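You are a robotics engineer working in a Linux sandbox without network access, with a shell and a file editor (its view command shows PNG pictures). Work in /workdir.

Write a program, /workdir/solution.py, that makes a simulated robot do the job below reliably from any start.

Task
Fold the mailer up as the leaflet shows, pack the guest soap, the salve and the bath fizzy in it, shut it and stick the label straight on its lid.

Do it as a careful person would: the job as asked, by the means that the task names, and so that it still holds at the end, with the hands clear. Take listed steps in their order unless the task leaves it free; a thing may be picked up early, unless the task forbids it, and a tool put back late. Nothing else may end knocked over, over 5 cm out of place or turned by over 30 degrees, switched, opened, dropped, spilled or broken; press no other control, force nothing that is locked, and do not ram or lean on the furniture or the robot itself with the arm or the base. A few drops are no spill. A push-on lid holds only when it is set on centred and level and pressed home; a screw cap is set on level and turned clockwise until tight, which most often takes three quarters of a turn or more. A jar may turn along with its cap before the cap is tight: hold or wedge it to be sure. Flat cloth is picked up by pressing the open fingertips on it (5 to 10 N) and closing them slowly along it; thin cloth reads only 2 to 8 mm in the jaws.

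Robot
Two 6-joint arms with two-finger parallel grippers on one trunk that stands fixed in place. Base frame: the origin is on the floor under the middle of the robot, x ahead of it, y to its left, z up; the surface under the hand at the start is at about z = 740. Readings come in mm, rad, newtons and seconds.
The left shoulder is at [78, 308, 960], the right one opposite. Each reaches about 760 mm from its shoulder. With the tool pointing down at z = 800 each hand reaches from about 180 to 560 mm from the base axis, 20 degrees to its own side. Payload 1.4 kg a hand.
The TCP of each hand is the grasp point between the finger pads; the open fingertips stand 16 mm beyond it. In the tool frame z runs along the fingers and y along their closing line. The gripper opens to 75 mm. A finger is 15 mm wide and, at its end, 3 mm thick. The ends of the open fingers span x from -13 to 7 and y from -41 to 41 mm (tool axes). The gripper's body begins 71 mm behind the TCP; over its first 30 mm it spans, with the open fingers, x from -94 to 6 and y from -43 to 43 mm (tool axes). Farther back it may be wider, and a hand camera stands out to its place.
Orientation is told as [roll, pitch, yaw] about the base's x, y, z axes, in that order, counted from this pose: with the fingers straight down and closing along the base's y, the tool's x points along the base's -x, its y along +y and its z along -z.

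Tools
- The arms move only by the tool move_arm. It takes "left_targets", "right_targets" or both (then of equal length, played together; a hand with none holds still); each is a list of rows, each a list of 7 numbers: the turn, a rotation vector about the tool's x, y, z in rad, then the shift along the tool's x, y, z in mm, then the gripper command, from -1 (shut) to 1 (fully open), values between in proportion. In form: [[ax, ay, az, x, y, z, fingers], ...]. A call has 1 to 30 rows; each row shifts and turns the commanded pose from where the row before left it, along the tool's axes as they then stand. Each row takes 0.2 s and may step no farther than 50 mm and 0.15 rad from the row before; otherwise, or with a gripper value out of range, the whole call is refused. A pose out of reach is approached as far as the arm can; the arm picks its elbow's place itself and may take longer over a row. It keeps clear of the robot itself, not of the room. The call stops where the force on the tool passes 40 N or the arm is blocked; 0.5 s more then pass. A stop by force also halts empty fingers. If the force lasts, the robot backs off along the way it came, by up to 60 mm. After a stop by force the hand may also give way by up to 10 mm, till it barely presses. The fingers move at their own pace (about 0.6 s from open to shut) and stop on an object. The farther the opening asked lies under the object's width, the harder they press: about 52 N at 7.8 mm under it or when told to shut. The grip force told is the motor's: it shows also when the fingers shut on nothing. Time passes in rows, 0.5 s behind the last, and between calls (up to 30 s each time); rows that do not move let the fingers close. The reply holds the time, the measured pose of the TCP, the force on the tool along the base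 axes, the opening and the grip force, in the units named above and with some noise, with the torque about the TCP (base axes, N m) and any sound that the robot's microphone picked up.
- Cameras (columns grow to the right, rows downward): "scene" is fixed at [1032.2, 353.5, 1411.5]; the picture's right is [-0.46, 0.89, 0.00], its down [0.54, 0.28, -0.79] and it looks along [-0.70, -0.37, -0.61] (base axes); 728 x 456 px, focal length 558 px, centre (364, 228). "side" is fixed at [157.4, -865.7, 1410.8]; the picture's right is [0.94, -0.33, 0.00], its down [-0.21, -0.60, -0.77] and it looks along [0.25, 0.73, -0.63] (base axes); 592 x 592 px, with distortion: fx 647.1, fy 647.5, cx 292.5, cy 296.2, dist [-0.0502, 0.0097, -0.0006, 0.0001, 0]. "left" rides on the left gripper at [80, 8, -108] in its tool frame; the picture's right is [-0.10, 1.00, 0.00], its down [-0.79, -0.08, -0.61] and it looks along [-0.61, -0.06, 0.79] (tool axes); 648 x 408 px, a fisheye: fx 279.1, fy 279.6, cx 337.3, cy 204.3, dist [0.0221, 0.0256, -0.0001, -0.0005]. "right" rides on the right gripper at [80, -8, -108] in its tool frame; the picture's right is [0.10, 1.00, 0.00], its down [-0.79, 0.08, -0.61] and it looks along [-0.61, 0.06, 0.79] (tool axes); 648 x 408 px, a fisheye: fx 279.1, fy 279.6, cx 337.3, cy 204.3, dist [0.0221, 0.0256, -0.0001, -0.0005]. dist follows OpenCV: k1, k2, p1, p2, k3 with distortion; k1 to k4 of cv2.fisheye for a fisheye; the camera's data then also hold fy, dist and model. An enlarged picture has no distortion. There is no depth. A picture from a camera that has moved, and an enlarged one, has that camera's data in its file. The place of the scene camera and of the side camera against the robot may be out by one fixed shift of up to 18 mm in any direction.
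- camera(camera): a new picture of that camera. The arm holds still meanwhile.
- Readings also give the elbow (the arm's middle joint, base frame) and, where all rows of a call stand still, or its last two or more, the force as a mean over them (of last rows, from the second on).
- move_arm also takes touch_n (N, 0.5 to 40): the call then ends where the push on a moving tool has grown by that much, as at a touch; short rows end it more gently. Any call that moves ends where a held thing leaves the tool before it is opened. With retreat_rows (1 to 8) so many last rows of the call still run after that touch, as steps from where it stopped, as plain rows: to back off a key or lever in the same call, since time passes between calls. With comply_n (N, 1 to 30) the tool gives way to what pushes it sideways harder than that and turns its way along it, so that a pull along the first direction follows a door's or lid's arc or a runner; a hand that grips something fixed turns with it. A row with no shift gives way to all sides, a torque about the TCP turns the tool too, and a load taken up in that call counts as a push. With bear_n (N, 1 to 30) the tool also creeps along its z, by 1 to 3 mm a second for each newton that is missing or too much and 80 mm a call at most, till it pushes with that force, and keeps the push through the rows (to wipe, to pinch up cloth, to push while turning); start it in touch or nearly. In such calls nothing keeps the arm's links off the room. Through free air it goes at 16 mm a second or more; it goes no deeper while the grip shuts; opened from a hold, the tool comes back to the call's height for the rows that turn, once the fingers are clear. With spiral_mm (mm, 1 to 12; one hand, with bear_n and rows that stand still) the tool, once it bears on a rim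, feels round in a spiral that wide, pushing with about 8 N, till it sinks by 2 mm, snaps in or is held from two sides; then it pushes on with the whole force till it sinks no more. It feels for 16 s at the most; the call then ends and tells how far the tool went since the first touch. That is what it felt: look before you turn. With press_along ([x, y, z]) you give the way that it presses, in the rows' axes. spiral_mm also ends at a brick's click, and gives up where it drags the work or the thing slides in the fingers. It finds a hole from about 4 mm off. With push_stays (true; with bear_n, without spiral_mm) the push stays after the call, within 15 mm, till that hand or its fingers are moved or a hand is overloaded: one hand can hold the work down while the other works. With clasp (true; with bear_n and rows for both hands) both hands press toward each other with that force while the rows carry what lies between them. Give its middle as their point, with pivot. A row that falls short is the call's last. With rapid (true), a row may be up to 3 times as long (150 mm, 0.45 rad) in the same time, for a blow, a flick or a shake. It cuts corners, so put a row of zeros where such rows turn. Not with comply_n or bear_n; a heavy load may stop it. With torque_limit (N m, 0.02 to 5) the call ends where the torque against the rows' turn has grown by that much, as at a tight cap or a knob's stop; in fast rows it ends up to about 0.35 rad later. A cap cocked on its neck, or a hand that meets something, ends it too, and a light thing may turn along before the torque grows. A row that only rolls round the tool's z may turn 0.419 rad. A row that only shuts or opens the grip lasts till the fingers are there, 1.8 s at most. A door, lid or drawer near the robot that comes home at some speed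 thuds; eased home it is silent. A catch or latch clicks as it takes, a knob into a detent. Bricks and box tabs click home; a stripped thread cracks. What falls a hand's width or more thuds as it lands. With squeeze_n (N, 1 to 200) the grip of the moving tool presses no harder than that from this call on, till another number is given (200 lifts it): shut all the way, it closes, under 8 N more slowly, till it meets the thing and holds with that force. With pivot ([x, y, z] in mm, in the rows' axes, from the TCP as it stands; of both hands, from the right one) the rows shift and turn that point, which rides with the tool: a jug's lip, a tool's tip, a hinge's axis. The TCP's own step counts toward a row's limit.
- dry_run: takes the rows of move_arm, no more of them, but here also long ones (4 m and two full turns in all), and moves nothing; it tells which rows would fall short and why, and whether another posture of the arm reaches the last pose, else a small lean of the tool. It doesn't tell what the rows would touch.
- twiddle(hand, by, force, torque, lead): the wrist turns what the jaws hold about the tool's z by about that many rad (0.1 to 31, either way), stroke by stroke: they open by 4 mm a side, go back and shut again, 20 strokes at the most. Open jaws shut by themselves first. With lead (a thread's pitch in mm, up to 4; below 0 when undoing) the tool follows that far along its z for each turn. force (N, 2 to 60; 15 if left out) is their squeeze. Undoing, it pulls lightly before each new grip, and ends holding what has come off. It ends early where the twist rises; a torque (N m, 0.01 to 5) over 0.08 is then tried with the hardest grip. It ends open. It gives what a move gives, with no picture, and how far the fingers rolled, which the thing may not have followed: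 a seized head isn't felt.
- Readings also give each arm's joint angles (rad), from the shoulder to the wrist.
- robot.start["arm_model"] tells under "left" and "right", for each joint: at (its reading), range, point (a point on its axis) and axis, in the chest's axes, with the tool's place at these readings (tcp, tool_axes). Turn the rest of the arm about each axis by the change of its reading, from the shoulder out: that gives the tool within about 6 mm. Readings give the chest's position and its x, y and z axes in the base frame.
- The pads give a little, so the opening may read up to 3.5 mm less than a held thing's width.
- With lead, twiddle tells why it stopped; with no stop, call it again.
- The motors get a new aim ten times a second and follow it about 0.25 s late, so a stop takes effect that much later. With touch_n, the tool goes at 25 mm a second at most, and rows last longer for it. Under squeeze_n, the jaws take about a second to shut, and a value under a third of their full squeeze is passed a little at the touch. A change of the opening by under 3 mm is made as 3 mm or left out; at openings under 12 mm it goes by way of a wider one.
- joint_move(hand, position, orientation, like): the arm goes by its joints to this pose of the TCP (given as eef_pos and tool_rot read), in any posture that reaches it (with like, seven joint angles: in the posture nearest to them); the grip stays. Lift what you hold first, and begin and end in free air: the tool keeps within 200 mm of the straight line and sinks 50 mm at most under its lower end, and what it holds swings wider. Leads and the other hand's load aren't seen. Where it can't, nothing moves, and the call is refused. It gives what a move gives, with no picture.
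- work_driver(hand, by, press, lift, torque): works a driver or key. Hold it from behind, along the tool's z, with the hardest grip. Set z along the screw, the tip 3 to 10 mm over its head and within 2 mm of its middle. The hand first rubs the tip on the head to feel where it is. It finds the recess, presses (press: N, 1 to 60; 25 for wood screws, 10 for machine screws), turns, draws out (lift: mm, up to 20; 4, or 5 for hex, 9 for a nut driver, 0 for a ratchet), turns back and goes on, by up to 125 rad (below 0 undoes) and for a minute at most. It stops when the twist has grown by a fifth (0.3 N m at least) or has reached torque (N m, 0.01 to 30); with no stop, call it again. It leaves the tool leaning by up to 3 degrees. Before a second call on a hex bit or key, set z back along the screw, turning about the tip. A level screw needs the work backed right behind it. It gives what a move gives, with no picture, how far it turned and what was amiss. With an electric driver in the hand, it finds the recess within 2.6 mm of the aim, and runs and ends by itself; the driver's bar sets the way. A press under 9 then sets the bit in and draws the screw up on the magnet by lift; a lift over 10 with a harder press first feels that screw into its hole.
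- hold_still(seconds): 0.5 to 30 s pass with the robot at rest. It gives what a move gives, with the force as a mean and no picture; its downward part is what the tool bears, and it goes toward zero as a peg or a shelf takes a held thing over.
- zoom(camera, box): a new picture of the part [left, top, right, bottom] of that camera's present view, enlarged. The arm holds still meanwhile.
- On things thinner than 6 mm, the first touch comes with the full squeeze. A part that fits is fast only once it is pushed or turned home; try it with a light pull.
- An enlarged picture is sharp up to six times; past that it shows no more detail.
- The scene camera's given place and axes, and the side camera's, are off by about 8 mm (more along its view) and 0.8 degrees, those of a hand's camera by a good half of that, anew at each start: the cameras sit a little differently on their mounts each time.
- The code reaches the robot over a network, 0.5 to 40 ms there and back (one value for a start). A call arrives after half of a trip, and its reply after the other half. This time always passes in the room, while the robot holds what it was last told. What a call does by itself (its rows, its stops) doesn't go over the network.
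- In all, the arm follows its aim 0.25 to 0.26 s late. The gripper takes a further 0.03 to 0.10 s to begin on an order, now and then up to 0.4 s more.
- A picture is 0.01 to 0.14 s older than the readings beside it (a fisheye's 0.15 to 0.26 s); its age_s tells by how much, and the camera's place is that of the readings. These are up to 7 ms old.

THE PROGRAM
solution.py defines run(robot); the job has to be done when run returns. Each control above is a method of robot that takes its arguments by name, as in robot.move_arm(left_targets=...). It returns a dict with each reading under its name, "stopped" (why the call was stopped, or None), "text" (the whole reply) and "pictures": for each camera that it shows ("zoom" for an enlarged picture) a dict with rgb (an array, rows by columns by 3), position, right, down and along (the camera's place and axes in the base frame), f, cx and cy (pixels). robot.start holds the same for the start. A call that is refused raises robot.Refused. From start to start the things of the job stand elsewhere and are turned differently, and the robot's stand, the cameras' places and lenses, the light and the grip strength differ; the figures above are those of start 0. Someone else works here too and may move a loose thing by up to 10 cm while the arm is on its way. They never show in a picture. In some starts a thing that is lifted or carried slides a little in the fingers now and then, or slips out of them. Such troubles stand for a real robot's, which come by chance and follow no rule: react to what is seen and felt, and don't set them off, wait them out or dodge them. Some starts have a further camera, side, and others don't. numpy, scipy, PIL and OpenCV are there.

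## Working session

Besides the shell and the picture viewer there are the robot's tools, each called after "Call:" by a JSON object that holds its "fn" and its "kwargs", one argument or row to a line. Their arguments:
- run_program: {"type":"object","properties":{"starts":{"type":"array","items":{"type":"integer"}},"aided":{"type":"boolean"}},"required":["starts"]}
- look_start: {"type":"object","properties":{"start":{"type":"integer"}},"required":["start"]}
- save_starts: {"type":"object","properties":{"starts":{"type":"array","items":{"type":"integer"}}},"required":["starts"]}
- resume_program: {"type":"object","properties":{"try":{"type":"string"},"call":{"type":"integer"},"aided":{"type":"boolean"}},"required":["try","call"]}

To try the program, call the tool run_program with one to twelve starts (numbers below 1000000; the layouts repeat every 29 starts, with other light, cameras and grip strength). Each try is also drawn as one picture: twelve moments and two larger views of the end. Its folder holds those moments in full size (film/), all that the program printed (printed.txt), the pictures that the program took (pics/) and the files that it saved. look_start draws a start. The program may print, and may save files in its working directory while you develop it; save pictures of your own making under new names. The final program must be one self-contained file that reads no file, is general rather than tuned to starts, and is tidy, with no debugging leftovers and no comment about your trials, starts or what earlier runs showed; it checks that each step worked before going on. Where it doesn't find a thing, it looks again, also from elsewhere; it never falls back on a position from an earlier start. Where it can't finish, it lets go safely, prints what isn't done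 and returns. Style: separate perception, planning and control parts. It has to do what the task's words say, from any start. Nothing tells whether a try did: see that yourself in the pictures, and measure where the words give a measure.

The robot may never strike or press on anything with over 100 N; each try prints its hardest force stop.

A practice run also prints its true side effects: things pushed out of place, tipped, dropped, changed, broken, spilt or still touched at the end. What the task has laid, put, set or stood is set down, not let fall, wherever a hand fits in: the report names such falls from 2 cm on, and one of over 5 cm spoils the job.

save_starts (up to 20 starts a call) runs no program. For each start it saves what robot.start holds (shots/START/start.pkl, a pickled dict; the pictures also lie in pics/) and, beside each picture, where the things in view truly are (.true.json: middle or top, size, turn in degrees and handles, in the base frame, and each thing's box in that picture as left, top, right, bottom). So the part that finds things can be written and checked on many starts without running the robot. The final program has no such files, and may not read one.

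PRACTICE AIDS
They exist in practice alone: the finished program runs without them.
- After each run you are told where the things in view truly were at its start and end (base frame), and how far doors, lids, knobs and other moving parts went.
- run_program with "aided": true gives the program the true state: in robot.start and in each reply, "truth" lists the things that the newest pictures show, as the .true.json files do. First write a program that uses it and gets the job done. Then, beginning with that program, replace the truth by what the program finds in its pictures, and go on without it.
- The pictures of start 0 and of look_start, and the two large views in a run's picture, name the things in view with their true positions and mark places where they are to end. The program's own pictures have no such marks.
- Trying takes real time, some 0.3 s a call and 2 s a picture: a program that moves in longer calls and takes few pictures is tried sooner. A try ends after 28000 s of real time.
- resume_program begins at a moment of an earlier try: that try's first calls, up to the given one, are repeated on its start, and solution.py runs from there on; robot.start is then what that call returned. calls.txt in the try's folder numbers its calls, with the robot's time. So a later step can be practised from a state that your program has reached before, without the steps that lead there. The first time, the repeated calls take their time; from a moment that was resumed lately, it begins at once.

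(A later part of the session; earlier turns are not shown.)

```bash
cd /workdir && cat src/20_arm.py src/42_room.py && cat exp/dev.py && cat exp/e28.py && cat build.py last.sh
```

```text
# ======================================================================================
# The arms: kinematics, and what lies between their readings and the truth
# ======================================================================================

JOINT_LOW = np.array([-2.583, -1.536, 0.36, -1.536, 0.2, -2.059])    # short of a straight elbow or wrist
JOINT_HIGH = np.array([3.019, 2.059, 3.054, 1.536, 3.107, 2.059])
JOINT_STIFFNESS = np.array([240.0, 300.0, 280.0, 30.0, 18.0, 15.0])
JOINT_LEVER = np.array([350.0, 300.0, 280.0, 200.0, 170.0, 130.0])   # about how far the hand goes per rad
SHOULDER = np.array([60.0, -300.0, 960.0])
UPPER_ARM, FOREARM, FOREARM_BEND, WRIST_LINK = 264.0, 252.24, 0.2402, 74.3
TIP_FROM_TCP = np.array([-5.0, 0.0, 16.0])
TIP_FROM_WRIST = np.array([44.0, 0.0, 166.1]) + TIP_FROM_TCP
FULL_GAP, TIP_WIDTH, TIP_THICKNESS = 75.0, 12.0, 2.5
MIRROR = np.diag([1.0, -1.0, 1.0, 1.0])


def as_right(hand, frame):
    """The left arm is the mirror image of the right one."""
    return MIRROR @ frame @ MIRROR if hand == "left" else frame


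def joint_angles(hand, tip):
    """The six joint angles for a fingertip pose; the elbow is straight where it is too far."""
    tip = as_right(hand, tip)
    across, _, along = tip[:3, :3].T
    wrist = apply(tip, -TIP_FROM_WRIST) - SHOULDER
    outward = unit([wrist[0], wrist[1], 0])
    normal = np.array([-outward[1], outward[0], 0])
    pitch = np.arctan2(along @ outward, along[2]) % (2 * np.pi)
    swivel = np.cos(pitch) * outward - [0, 0, np.sin(pitch)]
    reach = wrist @ outward - WRIST_LINK * np.sin(pitch) - 20
    height = wrist[2] - WRIST_LINK * np.cos(pitch)
    elbow = np.arccos(np.clip((reach ** 2 + height ** 2 - UPPER_ARM ** 2 - FOREARM ** 2)
                              / (2 * UPPER_ARM * FOREARM), -1, 1))
    shoulder = np.arctan2(reach, height) - np.arctan2(FOREARM * np.sin(elbow),
                                                      UPPER_ARM + FOREARM * np.cos(elbow))
    return np.array([np.arctan2(outward[1], outward[0]), shoulder, elbow + FOREARM_BEND,
                     pitch - shoulder - elbow - FOREARM_BEND,
                     np.pi / 2 - np.arcsin(np.clip(along @ normal, -1, 1)),
                     np.arctan2(-swivel @ tip[:3, 1], swivel @ across)])


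def joint_margin(hand, tip):
    """How far (rad) the nearest joint is from its end; below zero the pose is out of reach."""
    angles = joint_angles(hand, tip)
    return min((angles - JOINT_LOW).min(), (JOINT_HIGH - angles).min())


def arm_chain(angles):
    """Fingertip pose of the right arm, and a point on and the direction of each joint's axis."""
    links = ((0, 0, 0), (20, 0, 0), (0, 0, UPPER_ARM), (-60, 0, 245), (0, 0, WRIST_LINK), (0, 0, 0))
    point, axes, points, directions = SHOULDER, np.eye(3), [], []
    for link, axis, angle in zip(links, (2, 1, 1, 1, 0, 2), angles - [0, 0, 0, 0, np.pi / 2, 0]):
        point = point + axes @ link
        points.append(point)
        directions.append(axes[:, axis])
        axes = axes @ rotation(np.eye(3)[axis] * angle)
    return pose(point + axes @ TIP_FROM_WRIST, axes), np.array(points), np.array(directions)


def within_reach(hand, tip):
    """This pose, or the nearest one that the joints allow."""
    angles = np.clip(joint_angles(hand, tip), JOINT_LOW + 0.01, JOINT_HIGH - 0.01)
    return as_right(hand, arm_chain(angles)[0])


def gravity_torques(angles):
    """Roughly what the arm's own weight puts on each joint (N m)."""
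    tip, points, directions = arm_chain(angles)
    centres = np.array([points[0], points[1:3].mean(0), points[2:4].mean(0),
                        points[4] - 50 * directions[4], points[4], apply(tip, (-39, 0, -116))])
    weights = np.triu(np.tile([0, 13.7, 9.8, 4.5, 3.9, 5.9], (6, 1)))
    moments = (weights @ centres - weights.sum(1)[:, None] * points) / 1000
    return moments[:, 0] * directions[:, 1] - moments[:, 1] * directions[:, 0]


def pushing(hand, tip, force):
    """The pose to aim at so that the soft joints make fingertips held at `tip` exert `force`."""
    angles = joint_angles(hand, tip)
    rest, points, directions = arm_chain(angles)
    levers = np.cross(directions, rest[:3, 3] - points) / 1000
    torques = levers @ (np.asarray(force) * (1, SIDE[hand], 1))
    return tip @ as_right(hand, inverse(rest) @ arm_chain(angles + torques / JOINT_STIFFNESS)[0])


class ArmModel:
    """Joint offsets, sag and play of one arm, and how its base and its camera really sit."""

    SPREAD = np.r_[0.5, 1, 1, 4, 3, 3,                 # joint offsets, degrees
                   0.01, 0.1, 0.15, 0.5, 0.5, 0.01,    # sag, degrees per N m
                   0.01, 0.01, 0.01, 0.25, 0.25, 0.01, # play, degrees
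                   15, 15, 10, 0.4, 0.4, 0.4,          # base, mm and degrees
                   3, 3, 3, 0.5, 0.5, 0.5]             # camera, mm and degrees

    def __init__(self, hand, mount):
        self.hand = hand
        self.mount = mount
        self.errors = np.zeros(len(self.SPREAD))

    def tip_at(self, angles, torques):
        offset, sag, play, base, _ = self.errors.reshape(5, 6)
        tip = arm_chain(angles + np.radians(offset + sag * torques + play * np.tanh(torques / 0.1)))[0]
        tilt = rotation(np.radians(base[3:]))
        return as_right(self.hand, pose(SHOULDER - tilt @ SHOULDER + base[:3], tilt) @ tip)

    def camera_on(self, tip):
        slip = self.errors[-6:]
        return tip @ self.mount @ pose(slip[:3], rotation(np.radians(slip[3:])))

    def true_pose(self, read):
        angles = joint_angles(self.hand, read)
        nominal = as_right(self.hand, arm_chain(angles)[0])
        return read @ inverse(nominal) @ self.tip_at(angles, gravity_torques(angles))

    def read_pose(self, true):
        read = true
        for _ in range(4):
            read = read @ inverse(self.true_pose(read)) @ true
        return read


def calibrate(models, sightings, blank):
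    """Fit the arm models to (hand, read pose, camera pose in the box frame) triples.

    Returns the blank's frame and the root mean square of what is left unexplained (mm).
    """
    postures = [joint_angles(hand, read) for hand, read, _ in sightings]
    torques = [gravity_torques(angles) for angles in postures]

    def misfit(x):
        for hand, share in zip(HANDS, x[3:].reshape(2, -1)):
            models[hand].errors = share * ArmModel.SPREAD
        box, rows = on_table(*x[:3]), []
        for (hand, _, seen), angles, torque in zip(sightings, postures, torques):
            gap = inverse(box @ seen) @ models[hand].camera_on(models[hand].tip_at(angles, torque))
            rows += [apply(gap, (0, 0, 150)) - (0, 0, 150), 150 * rotation_vector(gap[:3, :3])]
        return np.r_[np.ravel(rows) / 0.4, x[3:]]

    fit = least_squares(misfit, np.r_[place_of(blank), np.zeros(2 * len(ArmModel.SPREAD))],
                        loss="soft_l1", f_scale=2.5, max_nfev=25, ftol=1e-4)
    left_over = misfit(fit.x)[:6 * len(sightings)] * 0.4
    return on_table(*fit.x[:3]), float(np.sqrt(np.mean(left_over ** 2)))


HAND_BALLS = np.array([(91, -8, -131, 21), (45, -8, -135, 8), (-45, 0, -58, 14), (-39, 0, -135, 30),
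                       (-39, 0, -175, 34), *((x, y, -92, 14) for x in (-79, -39, 1) for y in (-33, 33))])
FINGER_BALLS = np.array([(0, 0, -5, 6), (-4, 0, -18, 11), (0, 4, -38, 10), (-22, 4, -38, 10), (0, 10, -62, 14),
                         (-36, 8, -60, 14), (-70, 10, -74, 14)])


def arm_balls(hand, angles, opening=None, bare=0.0):
    """Balls (x, y, z, radius) that fill an arm; with an opening also its fingers, but for `bare` mm."""
    tip, joints, axes = arm_chain(angles)
    balls = HAND_BALLS if opening is None else np.vstack(
        [HAND_BALLS] + [(FINGER_BALLS + (0, opening / 2, 0, 0)) * (1, side, 1, 1) for side in (-1, 1)])
    balls = balls[balls[:, 2] < -bare]
    forearm = joints[3] + np.outer((0, 60, 120, 180), rotation(FOREARM_BEND * axes[2]) @ unit(joints[2] - joints[3]))
    centres = np.vstack([apply(tip, balls[:, :3]), joints[4] - 58 * axes[4], joints[2], forearm])
    return np.c_[centres * (1, SIDE[hand], 1), np.r_[balls[:, 3], 38, 45, 46, 36, 36, 36]]


def mailer_balls(box, angles):
    """Small balls that cover the mailer."""
    frames = panel_frames(angles)
    centres = np.vstack([apply(box @ frames[name], panel.samples()) for name, panel in PANELS.items()])
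    return np.c_[centres, np.full(len(centres), 3.0)]


def other_arm_balls(hand, tip, opening):
    """Balls round an arm as the other one has to see it: the robot keeps its arms well apart."""
    return arm_balls(hand, joint_angles(hand, tip), opening) + (0, 0, 0, 10)


def gap_between(balls, others):
    return (cdist(balls[:, :3], others[:, :3]) - balls[:, 3:] - others[:, 3]).min()


def box_distance(points, centre, half):
    beyond = np.abs(points - centre) - half
    return np.linalg.norm(np.maximum(beyond, 0), axis=-1) + np.minimum(beyond.max(-1), 0)


class Room:
    """What stands around the mailer, each thing as a frame on the table."""

    def __init__(self, feeder, tray, leaflet, edge):
        self.feeder, self.tray, self.leaflet, self.edge = feeder, tray, leaflet, edge

    def clearance(self, points):
        """Distance from the feeder, the tray with its goods, the leaflet and the robot's trunk."""
        return np.min([box_distance(apply(inverse(self.feeder), points), 0, (60, 60, 76)),
                       box_distance(apply(inverse(self.feeder), points), (0, -60, 75), (30, 25, 1)),
                       box_distance(apply(inverse(self.tray), points), 0, (85, 110, 30)),
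                       apply(inverse(self.leaflet), points) @ (0, -cosd(20), sind(20)),
                       box_distance(points, (0, 0, 821), (157, 440, 33))], 0)

    def free(self, balls):
        return (np.minimum(self.clearance(balls[:, :3]), balls[:, 2] - TABLE_Z) - balls[:, 3]).min()

    def margin(self, hand, tip):
        """How much room (mm) an arm has at this pose; a degree to a joint's end counts as 2 mm."""
        return min(self.free(arm_balls(hand, joint_angles(hand, tip))), 2 * np.degrees(joint_margin(hand, tip)))

    def route(self, hand, start, goal, opening, obstacles):
        """Poses on a short way through the joints' space that keeps off the room and the obstacles."""
        def clearance(angles):
            balls = arm_balls(hand, angles, opening)
            return min(self.free(balls), gap_between(balls, obstacles))

        def steps(*corners):
            return np.vstack([np.linspace(a, b, 2 + int(np.abs((b - a) * JOINT_LEVER).max() / 18))[1:]
                              for a, b in zip(corners, corners[1:])])

        first, last = (joint_angles(hand, within_reach(hand, tip)) for tip in (start, goal))
        at_first, at_last = clearance(first), clearance(last)
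        detours = np.random.default_rng(0).normal(size=(150, 6)) * np.linspace(0, 160, 150)[:, None] / JOINT_LEVER
        best, shortfall = None, np.inf
        for detour in detours:
            way = steps(first, *(np.clip(first + share * (last - first) + detour, JOINT_LOW + 0.1, JOINT_HIGH - 0.05)
                                 for share in (0.2, 0.8)), last)
            count, worst = np.arange(len(way)), 0.0
            wanted = np.minimum(ELBOW_ROOM, np.minimum(at_first + 2 * count, at_last + 2 * count[::-1]) - 2)
            for index in np.argsort(count % 5, kind="stable"):
                worst = max(worst, wanted[index] - clearance(way[index]))
                if worst >= shortfall:
                    break
            else:
                best, shortfall = way, worst
                if worst == 0:
                    break
        return [as_right(hand, arm_chain(angles)[0]) for angles in best[-3::-2][::-1]] + [goal], shortfall


import pickle, base64, zlib
np.set_printoptions(suppress=True, linewidth=170, precision=1)
SHORT={'front wall':'front','back wall':'back','lid':'lid'}
def tname(n):
    n=n.replace('mailer ','')
    return SHORT.get(n,n.replace('wall top','top').replace(' wall','').replace('lid wing','flap').replace('lid ','').replace('tuck flap','tuck'))
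def abbr(n): return ''.join(w[0] for w in n.split()) if ' ' in n else n
class Counter:
    def __init__(s,robot,n=0): s._r=robot; s.n=n; s.start=robot.start; s.Refused=robot.Refused; s.truth=robot.start.get('truth',[]); s.log=open('log.txt','w')
    def __getattr__(s,k):
        f=getattr(s._r,k)
        def g(**kw):
            r=f(**kw); s.n+=1
            if 'truth' in r: s.truth=r['truth']
            extra=[l for l in r['text'].split('\n') if not l.startswith(('left_','right_','clock','chest','left joints','right joints','taken','stops so far','hardest press')) and 'times;' not in l]
            if extra and k!='dry_run': say('   [%d]'%s.n,' | '.join(extra)[:220])
            return r
        return g
LOG=[]
def say(*a):
    LOG.append(" ".join(str(x) for x in a).replace("np.float64","")); open('log.txt','w').write('\n'.join(LOG)+'\n')
print=say
def tangles(job): return {tname(t['name']):t['now'] for t in job.rig.robot.truth if 'now' in t}
def tbox(job):
    for t in job.rig.robot.truth:
        if t['name']=='mailer': return np.array([*t['centre'],t['yaw'],t['tilt']])
def status(job,tag,hands=HANDS):
    r=job.rig
    say(tag,*[f"{h[0].upper()}{apply(inverse(job.box),r.tip(h)[:3,3])} F{(r.force(h)@job.box[:3,:3]).round(0)} g{r.gap(h)}" for h in hands],'|',' '.join(f'{abbr(k)}={v:.0f}' for k,v in tangles(job).items() if abs(v)>0.5),'| box',tbox(job))
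NP=[0]
def peek(job,tag,at=(0,0,30),rad=150,cams=None):
    ims=[]
    for c in cams or job.rig.fixed:
        v=job.rig.look(c,None if c in HANDS else apply(job.box,np.array(at)+rad*np.r_[np.eye(3),-np.eye(3)]*[1,1,.6]))
        ims.append(cv2.resize(v.rgb,(int(v.size[0]*400/v.size[1]),400),interpolation=cv2.INTER_AREA))
    NP[0]+=1; cv2.imwrite(f'p{NP[0]:02d}_{tag}.png',np.hstack(ims)[:,:,::-1].astype(np.uint8))
def checkpoint(job,name):
    job.rig.wait(); r=job.rig
    lens={k:{**v.__dict__,'rgb':None} for k,v in r.lenses.items()}
    st=dict(n=r.robot.n,rig={k:v for k,v in r.__dict__.items() if k not in('robot','lenses','models')},lens=lens,models={h:m.__dict__ for h,m in r.models.items()},job={k:v for k,v in job.__dict__.items() if k!='rig'})
    pickle.dump(st,open(f'ck_{name}.pkl','wb')); say('CHECKPOINT',name,'call',r.robot.n)
def make(cls,d): o=cls.__new__(cls); o.__dict__.update(d); return o
def begin(robot):
    if not STATE: return Job(Counter(robot))
    st=pickle.loads(zlib.decompress(base64.b64decode(STATE)))
    rig=make(Rig,st['rig']); rig.robot=Counter(robot,st['n']); rig.lenses={k:make(View,v) for k,v in st['lens'].items()}; rig.models={k:make(ArmModel,v) for k,v in st['models'].items()}
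    job=make(Job,st['job']); job.rig=rig; return job
def fing(p,gap,toward):
    """pose such that the inner face of the finger on the `toward` side is at p's position"""
    s=np.sign(p[:3,1]@np.array(toward,float)); return p@pose((0,-s*gap/2,0))
def mv(job,speed=60,L=None,R=None,**kw):
    paths={}
    for h,pp in(('left',L),('right',R)):
        if pp is None: continue
        if not isinstance(pp,list): pp=[pp]
        g=job.rig.opening[h]; out=[]
        for p in pp:
            if isinstance(p,tuple): p,g=p
            m=joint_margin(h,job.box@p)
            if m<0.03: say('  !! margin',h,round(m,2),joint_angles(h,job.box@p).round(2).tolist())
            out.append((job.box@p,g))
        paths[h]=out
    return job.rig.move(paths,speed,**kw)
def tr(job,L=None,R=None,g=0):
    return job.travel({h:job.box@p for h,p in(('left',L),('right',R)) if p is not None},g)
def refind(job):
    ps=[]
    for h in HANDS:
        v=job.rig.look(h); s=locate_camera(v,job.box)
        if s is not None: b=v.pose@inverse(s); ps.append(place_of(b)); say(' refind',h,place_of(b),round(b[2,3],1))
    job.box=on_table(*np.mean(ps,0))
REC=[]
_play=Rig.play
def play(self,aims,**o):
    r=_play(self,aims,**o)
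    for h in aims: REC.append((h,self.command[h],self.read(h),self.force(h),np.array(self.readings[h+'_ft_torque']),r))
    pickle.dump(REC,open('rec.pkl','wb')); return r
Rig.play=play

def push(job,h,p,F): return inverse(job.box)@pushing(h,job.box@p,job.box[:3,:3]@np.array(F,float))
def anchor(job,h):
    r=job.rig; r.wait(); d=r.read(h)[:3,3]-r.command[h][:3,3]; z=r.command[h][:3,2]; r.command[h]=r.command[h].copy(); r.command[h][:3,3]+=z*(d@z); return round(float(d@z),1)
def tsee(job,name,cam='side'):
    c=apply(job.box,[*PANELS[name].outline.mean(0),10]); job.rig.look(cam,c+60*np.r_[np.eye(3),-np.eye(3)]); return tangles(job).get(name)
def edge_lift(job,h,name,pt,out,angs,force,lean,G,heading,side=0,speed=30,log=True):
    out=np.array([*out,0.]); lat=np.cross([0,0,1],out)
    def F(a,f,ex=0,z=0.5):
        fr=panel_frames(a)[name]; p=apply(fr,[*pt,0.5])+ex*out+[0,0,z-0.5]
        return push(job,h,fing(grip(p,heading,(out*lean+lat*side)[:2]),G,out),-f*fr[:3,:3]@out)
    k='R' if h=='right' else 'L'
    tr(job,**{k:F({},0,5,50)},g=G); mv(job,80,**{k:F({},0,5,7)}); mv(job,25,**{k:F({},0,5,-0.7)})
    mv(job,25,**{k:[F({},2,0,-0.7),F({},force,0,0)]}); status(job,name+' push',[h])
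    for a in angs:
        mv(job,speed,**{k:[F(b,force) for b in a]})
        if log: status(job,str(a[-1].values())[12:-1],[h])
    mv(job,100,**{k:[F(angs[-1][-1],0),F(angs[-1][-1],0,20,8)]}); status(job,'free',[h]); job.rig.wait(5); status(job,'wait',[])
    mv(job,100,**{k:F(angs[-1][-1],0,20,70)})
def dry(job,h,poses):
    r=job.rig; t=[p@pose(-TIP_FROM_TCP) for p in [r.command[h]]+poses]
    rows=[[*rotation_vector(s[:3,:3]).tolist(),*s[:3,3].tolist(),-1.] for s in(inverse(a)@b for a,b in zip(t,t[1:]))]
    return r.robot.dry_run(**{h+'_targets':rows})
def close(job,tag,cam,at,rad=15):
    v=job.rig.look(cam,apply(job.box,np.array(at)+rad*np.r_[np.eye(3),-np.eye(3)])); NP[0]+=1; cv2.imwrite(f'p{NP[0]:02d}_{tag}.png',v.rgb[:,:,::-1].astype(np.uint8))

def truth_of(job,*names):
    fr=panel_frames(job.angles)
    for n in names:
        for cam,rad in(('side',15),('scene',15),('side',40),('scene',40)):
          if n not in tangles(job) and cam in job.rig.fixed:
            c=apply(job.box@fr[n],[*PANELS[n].outline.mean(0),0]); job.rig.look(cam,c+rad*np.r_[np.eye(3),-np.eye(3)])
        job.angles.update(tangles(job))
def true_observe(job,*names):
    truth_of(job,*names)
    if tbox(job) is None: job.rig.look('scene')
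    b=tbox(job); job.box=on_table(b[0]+BOXOFF[0],b[1]+BOXOFF[1],b[3]); say('observe',b)
BOXOFF=[0,-1]; PEEK=set()
def mark(job,tag,*names):
    truth_of(job,*names); job.angles.update(tangles(job)); status(job,f'{tag} t{job.rig.readings["clock"]:.0f} #{job.rig.robot.n}')
    if tag in PEEK or 'all' in PEEK: peek(job,tag,(0,20,60),190,list(job.rig.fixed)[-1:])
Job.mark=mark
import io
class Pk(pickle.Pickler):
    def persistent_id(s,o): return o.__name__ if isinstance(o,type) and globals().get(o.__name__) is o else None
class Up(pickle.Unpickler):
    def persistent_load(s,n): return globals()[n]
def checkpoint(job,name):
    job.rig.wait(); r=job.rig; rb=r.robot; r.robot=None
    for v in r.lenses.values(): v.rgb=None
    f=io.BytesIO(); Pk(f).dump(job); r.robot=rb
    pickle.dump(dict(n=rb.n,blob=f.getvalue()),open(f'ck_{name}.pkl','wb')); say('CHECKPOINT',name,'call',rb.n)
_begin=begin
def begin(robot):
    st=pickle.loads(zlib.decompress(base64.b64decode(STATE))) if STATE else {}
    if 'blob' not in st: return _begin(robot)
    job=Up(io.BytesIO(st['blob'])).load(); job.rig.robot=Counter(robot,st['n']); return job
def est(job,h):
    rig=job.rig; q=joint_angles(h,rig.read(h)); t,P,D=arm_chain(q); tau=(joint_angles(h,rig.command[h])-q)*JOINT_STIFFNESS
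    W=1/(np.radians([.2,.25,.2,.35,.25,.4])*JOINT_STIFFNESS)
    return ((np.linalg.lstsq(np.cross(D,t[:3,3]-P)/1000*W[:,None],tau*W,rcond=None)[0]*(1,SIDE[h],1))@job.box[:3,:3]).round()
def tipat(job,h): return apply(inverse(job.box),job.rig.tip(h)[:3,3])

def true_room(job,feeder,tray,leaf,edge): job.room=Room(on_table(*feeder),on_table(*tray),on_table(leaf,0,-90),edge)
def truth_of(job,*names):
    job.rig.look(list(job.rig.fixed)[-1]) if tbox(job) is None or FRESH[0] else None
    FRESH[0]=False; T={tname(t['name']):t for t in job.rig.robot.truth if 'now' in t}; job.angles.update(tangles(job)); b=tbox(job); B=on_table(b[0],b[1],b[3])
    for w in('front','back'):
        ears=[n for n in T if n.endswith(w+' ear') or w=='back' and 'flap' in n]
        if w not in T and ears:
            def err(a):
                fr=panel_frames(job.angles|{w:a}); return sum(np.linalg.norm(apply(B@fr[n],[*(PANELS[n].outline.min(0)+PANELS[n].outline.max(0))/2,1.5])-T[n]['centre'])**2 for n in ears)
            job.angles[w]=float(min(np.arange(0,140),key=err))
FRESH=[True]
def true_observe(job,*names):
    truth_of(job); b=tbox(job); job.box=on_table(b[0]+BOXOFF[0],b[1]+BOXOFF[1],b[3]); say('observe',b,{n:job.angles.get(n) for n in names})
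Job.observe=true_observe
def run(robot):
    job=begin(robot); rig=job.rig
    def lead(outer, bend, lean, opening, reach=34):
        return Waypoint(apply(inner_wall(outer, bend), (163 + reach, -18, 0)), -90, (lean, -21), opening, finger=-RIGHTWARD)
    job.go('right',[holding_front(87)]); job.observe()
    st=roll_wing(); job.do('left',st[:7]+[lead(89,120,18,40),lead(90,140,5,33,37)]); status(job,'a',['left'])
    for i,w in enumerate([Waypoint((x,-18,z),-90,(l,-21),g,finger=-RIGHTWARD) for x,z,l,g in ((74,22,-5,29),(80,24,-2,22),(86,26,1,15),(90,26,2,9.8),(90,22,0,9.8),(90,17,0,9.8),(90,12,0,9.8))]):
        stop=job.go('left',[w],20); status(job,str(i),['left'])
    close(job,'near','right',(-91,-36,4),22)
    h=job.here('left').but((0,0,4),opening=45); job.go('left',[h]*4); status(job,'open',['left']); job.go('left',[h.but((0,-30,90))]); job.mark('done'); close(job,'done','scene',(-90,0,30),60)
    job.leave_front_wall('right'); job.mark('done'); close(job,'done','scene',(-90,0,30),60)
    checkpoint(job,'done')
import sys, glob, base64, zlib, pickle
# build.py [experiment.py [checkpoint.pkl]]
src=''.join(open(f).read() for f in sorted(glob.glob('/workdir/src/*.py')))
open('/workdir/lib.py','w').write(src)
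if len(sys.argv)>1:
    st=''
    if len(sys.argv)>2:
        raw=open(sys.argv[2],'rb').read(); st=base64.b64encode(zlib.compress(raw)).decode(); print('resume at call',pickle.loads(raw)['n'])
    src+=f'\nSTATE="{st}"\n'+open('/workdir/exp/dev.py').read()+open(sys.argv[1]).read()
else: src=src.rstrip()+'\n'
compile(src,'solution.py','exec'); open('/workdir/solution.py','w').write(src)
#!/bin/bash
# last.sh [cols] [width]: print log of the newest run, montage of its peeks in tmp/m.png
cd /workdir; D=$(ls -d runs/* | tail -1); echo $D $(date +%H:%M); cat $D/log.txt | cut -c1-230; tail -5 $D/printed.txt | cut -c1-200
ls $D/p[0-9]*.png >/dev/null 2>&1 && python3 mont.py tmp/m.png ${1:-2} ${2:-800} $D/p[0-9]*.png
```

```bash
cd /workdir && ls runs/039_start3 runs/041_start3 runs/048_start3 && cat des.py && cat tmp/d6.py && wc sim.py
```

```text
runs/039_start3:
calls.txt
ck_ears.pkl
ck_raised.pkl
ck_second.pkl
ck_walls.pkl
film
film.png
log.txt
p01_ears.png
p02_rolled up.png
p03_raised.png
p04_left.png
p05_rolled.png
p06_done.png
pics
printed.txt
rec.pkl
solution.py

runs/041_start3:
calls.txt
ck_ears.pkl
ck_raised.pkl
film
film.png
log.txt
p01_raised.png
p02_left.png
p03_s3.png
p04_s5.png
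p05_s7.png
p06_done.png
pics
printed.txt
rec.pkl
solution.py

runs/048_start3:
calls.txt
ck_done.pkl
film
film.png
log.txt
p01_near.png
p02_done.png
p03_done.png
pics
printed.txt
rec.pkl
solution.py
"""design helpers"""
from sim import *
from scipy.optimize import differential_evolution
np.set_printoptions(suppress=True, linewidth=170, precision=1)
FLIP=np.diag([-1.,1,1,1])
def mir(h,p): return p if h=='right' else FLIP@p@MIRROR
class Geo:
    joint=1
    def __init__(s,box,**kw):
        s.s=Sim(box=box,**kw); s.B=on_table(*box); m=s.s.m; m.geom_margin[m.geom_contype>1]=.045; m.opt.enableflags=0; m.opt.disableflags|=int(mujoco.mjtDisableBit.mjDSBL_MIDPHASE); m.body_margin[m.geom_bodyid[m.geom_contype>1]]=.045
        s.nm=[m.geom(i).name.rstrip('+-') for i in range(m.ngeom)]; s.q0=s.s.d.qpos.copy()
    def set(s,poses,angles):
        d=s.s.d; d.qpos[:]=s.q0; mg=99
        for i,h in enumerate(HANDS):
            if h in poses:
                p,g=poses[h]; p=s.B@p; d.qpos[8*i:8*i+6]=joint_angles(h,p)-[0,0,0,0,np.pi/2,0]; d.qpos[8*i+6:8*i+8]=g/2000; mg=min(mg,np.degrees(joint_margin(h,p)))
        for n,a in angles.items(): d.qpos[s.s.adr[s.s.names.index(n)]]=np.radians(a)
        mujoco.mj_kinematics(s.s.m,d); return mg
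    def clear(s,poses,angles,ok=()):
        mg=s.set(poses,angles); m,d=s.s.m,s.s.d; mujoco.mj_collision(m,d); best=(30,''); ini=[h[0].upper() for h in poses]
        for (a,b),x in zip(d.contact.geom,d.contact.dist*1000):
            k=sorted((s.nm[a],s.nm[b])); x-=15*(k[1][0] in 'LR')+10*(k[1]=='beam')
            if x<best[0]:
                if k[0][0] in ini and (k[1][0] in ini or k[1][0] not in 'LR') and not any(u in k[0] and v in k[1] for u,v in ok): best=(x,'/'.join(k))
        return min(best,(mg*1.5,'joint')) if s.joint else best
def search(geos,make,bounds,ok=(),seed=0,it=25,pop=8):
    def f(x,v=False):
        r=min((*g.clear(p,a,ok),i) for p,a in make(x) for i,g in enumerate(geos))
        return r if v else -r[0]
    r=differential_evolution(f,bounds,seed=seed,maxiter=it,popsize=pop,polish=False,tol=0); w=f(r.x,True)
    print(r.x.round(0),round(w[0],1),w[1:]); return r.x
WORK=[(380,-160,-90),(380,-10,-90)]; FLAT=[(290,-190,-90),(290,-10,-90),(335,-190,-90),(335,-10,-90)]
def margins(h,st,boxes):
    m,i,b=min((joint_margin(h,on_table(*b)@w.pose),i,b) for b in boxes for i,w in enumerate(for_hand(h,st)))
    return '' if m>.12 else f'!!margin {np.degrees(m):.0f} wp{i} {b} {np.degrees(joint_angles(h,on_table(*b)@for_hand(h,st)[i].pose)).round()}'
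class D(Job):
    tips=False
    def __init__(s,**kw): s.sim=Sim(**kw); Job.__init__(s,s.sim); s.observe(); s.views=((-90,8),(0,8)); s.at=(60,0,70); s.span=190; s.boxes=WORK; s.snapping=()
    def observe(s,*a): s.box=on_table(*place_of(s.sim.frame())); s.angles=s.sim.angles()
    def snap(s,tag): s.sim.snap(tag,s.views,s.at,s.span,250)
    def mark(s,tag,*a):
        print(s.sim.report(tag,s.tips),*[f'{h[0]}{apply(inverse(s.box),s.rig.tip(h)[:3,3])} g{s.rig.gap(h)}' for h in HANDS if s.tips==h[0].upper()])
        if tag in s.snapping: s.snap(tag)
    def play(s,h,st,tag='',each=False,snaps=(),**o):
        s.travel({h:s.path(h,st[:1])[0][0]},st[0].opening)
        for i,w in enumerate(st):
            s.go(h,[w],**o)
            if each and i>=each: print(' ',s.sim.report(f'{i}',h[0].upper()))
            if i in snaps or i-len(st) in snaps: s.snap(f'{tag}{i}')
        if tag: print(s.sim.report(tag),margins(h,st,s.boxes))
        return st
    def put(s,*b):
        a=s.sim.m.jnt_qposadr[s.sim.m.body('bottom').jntadr[0]]; s.sim.d.qpos[a:a+7]=[b[0]/1e3,b[1]/1e3,.74,cosd(b[2]/2),0,0,sind(b[2]/2)]; s.rig.wait(); s.observe()
def scene(box,feeder,leaf,tray=None,**kw):
    j=D(box=box,feeder=feeder,leaf=leaf,**{'k':1.6e-3,'mu':(1.7,.5,.5),**kw}); j.room=Room(on_table(*feeder),on_table(*(tray or (450,box[1]+350,0))),on_table(leaf,box[1],-90),100); return j
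import traceback
def watch(job):
    mv=job.rig.move
    def f(paths,*a,**k):
        r=mv(paths,*a,**k); bad={k:v for k,v in job.sim.hits.items() if k[:3] in('LIM','FOR') or ('fin' not in k and v>.2)}
        if bad:
            fr=[x for x in traceback.extract_stack() if x.filename.endswith('lib.py')]
            print('   !',bad,'<'.join(x.name for x in fr[::-1]),fr[0].line[:50] if fr else '',[np.degrees(joint_angles(h,p[-1][0])).round().astype(int).tolist() for h,p in paths.items()])
            for k in bad: del job.sim.hits[k]
        return r
    job.rig.move=f
import sys; sys.path.insert(0,'/workdir')
from des import *
for b,f,l in (((335,-22,-90),(538,-426,-72),740),((310,-165,-90),(400,-510,-90),640))[:int(sys.argv[1])]:
    job=scene(b,f,l); watch(job); G=on_table(385,b[1],-90)
    job.fold_walls(G); job.take_front_wall('right',G); job.fold_ears('left'); job.fold_side('left'); job.roll_side('left')
  151   795 13816 sim.py
```

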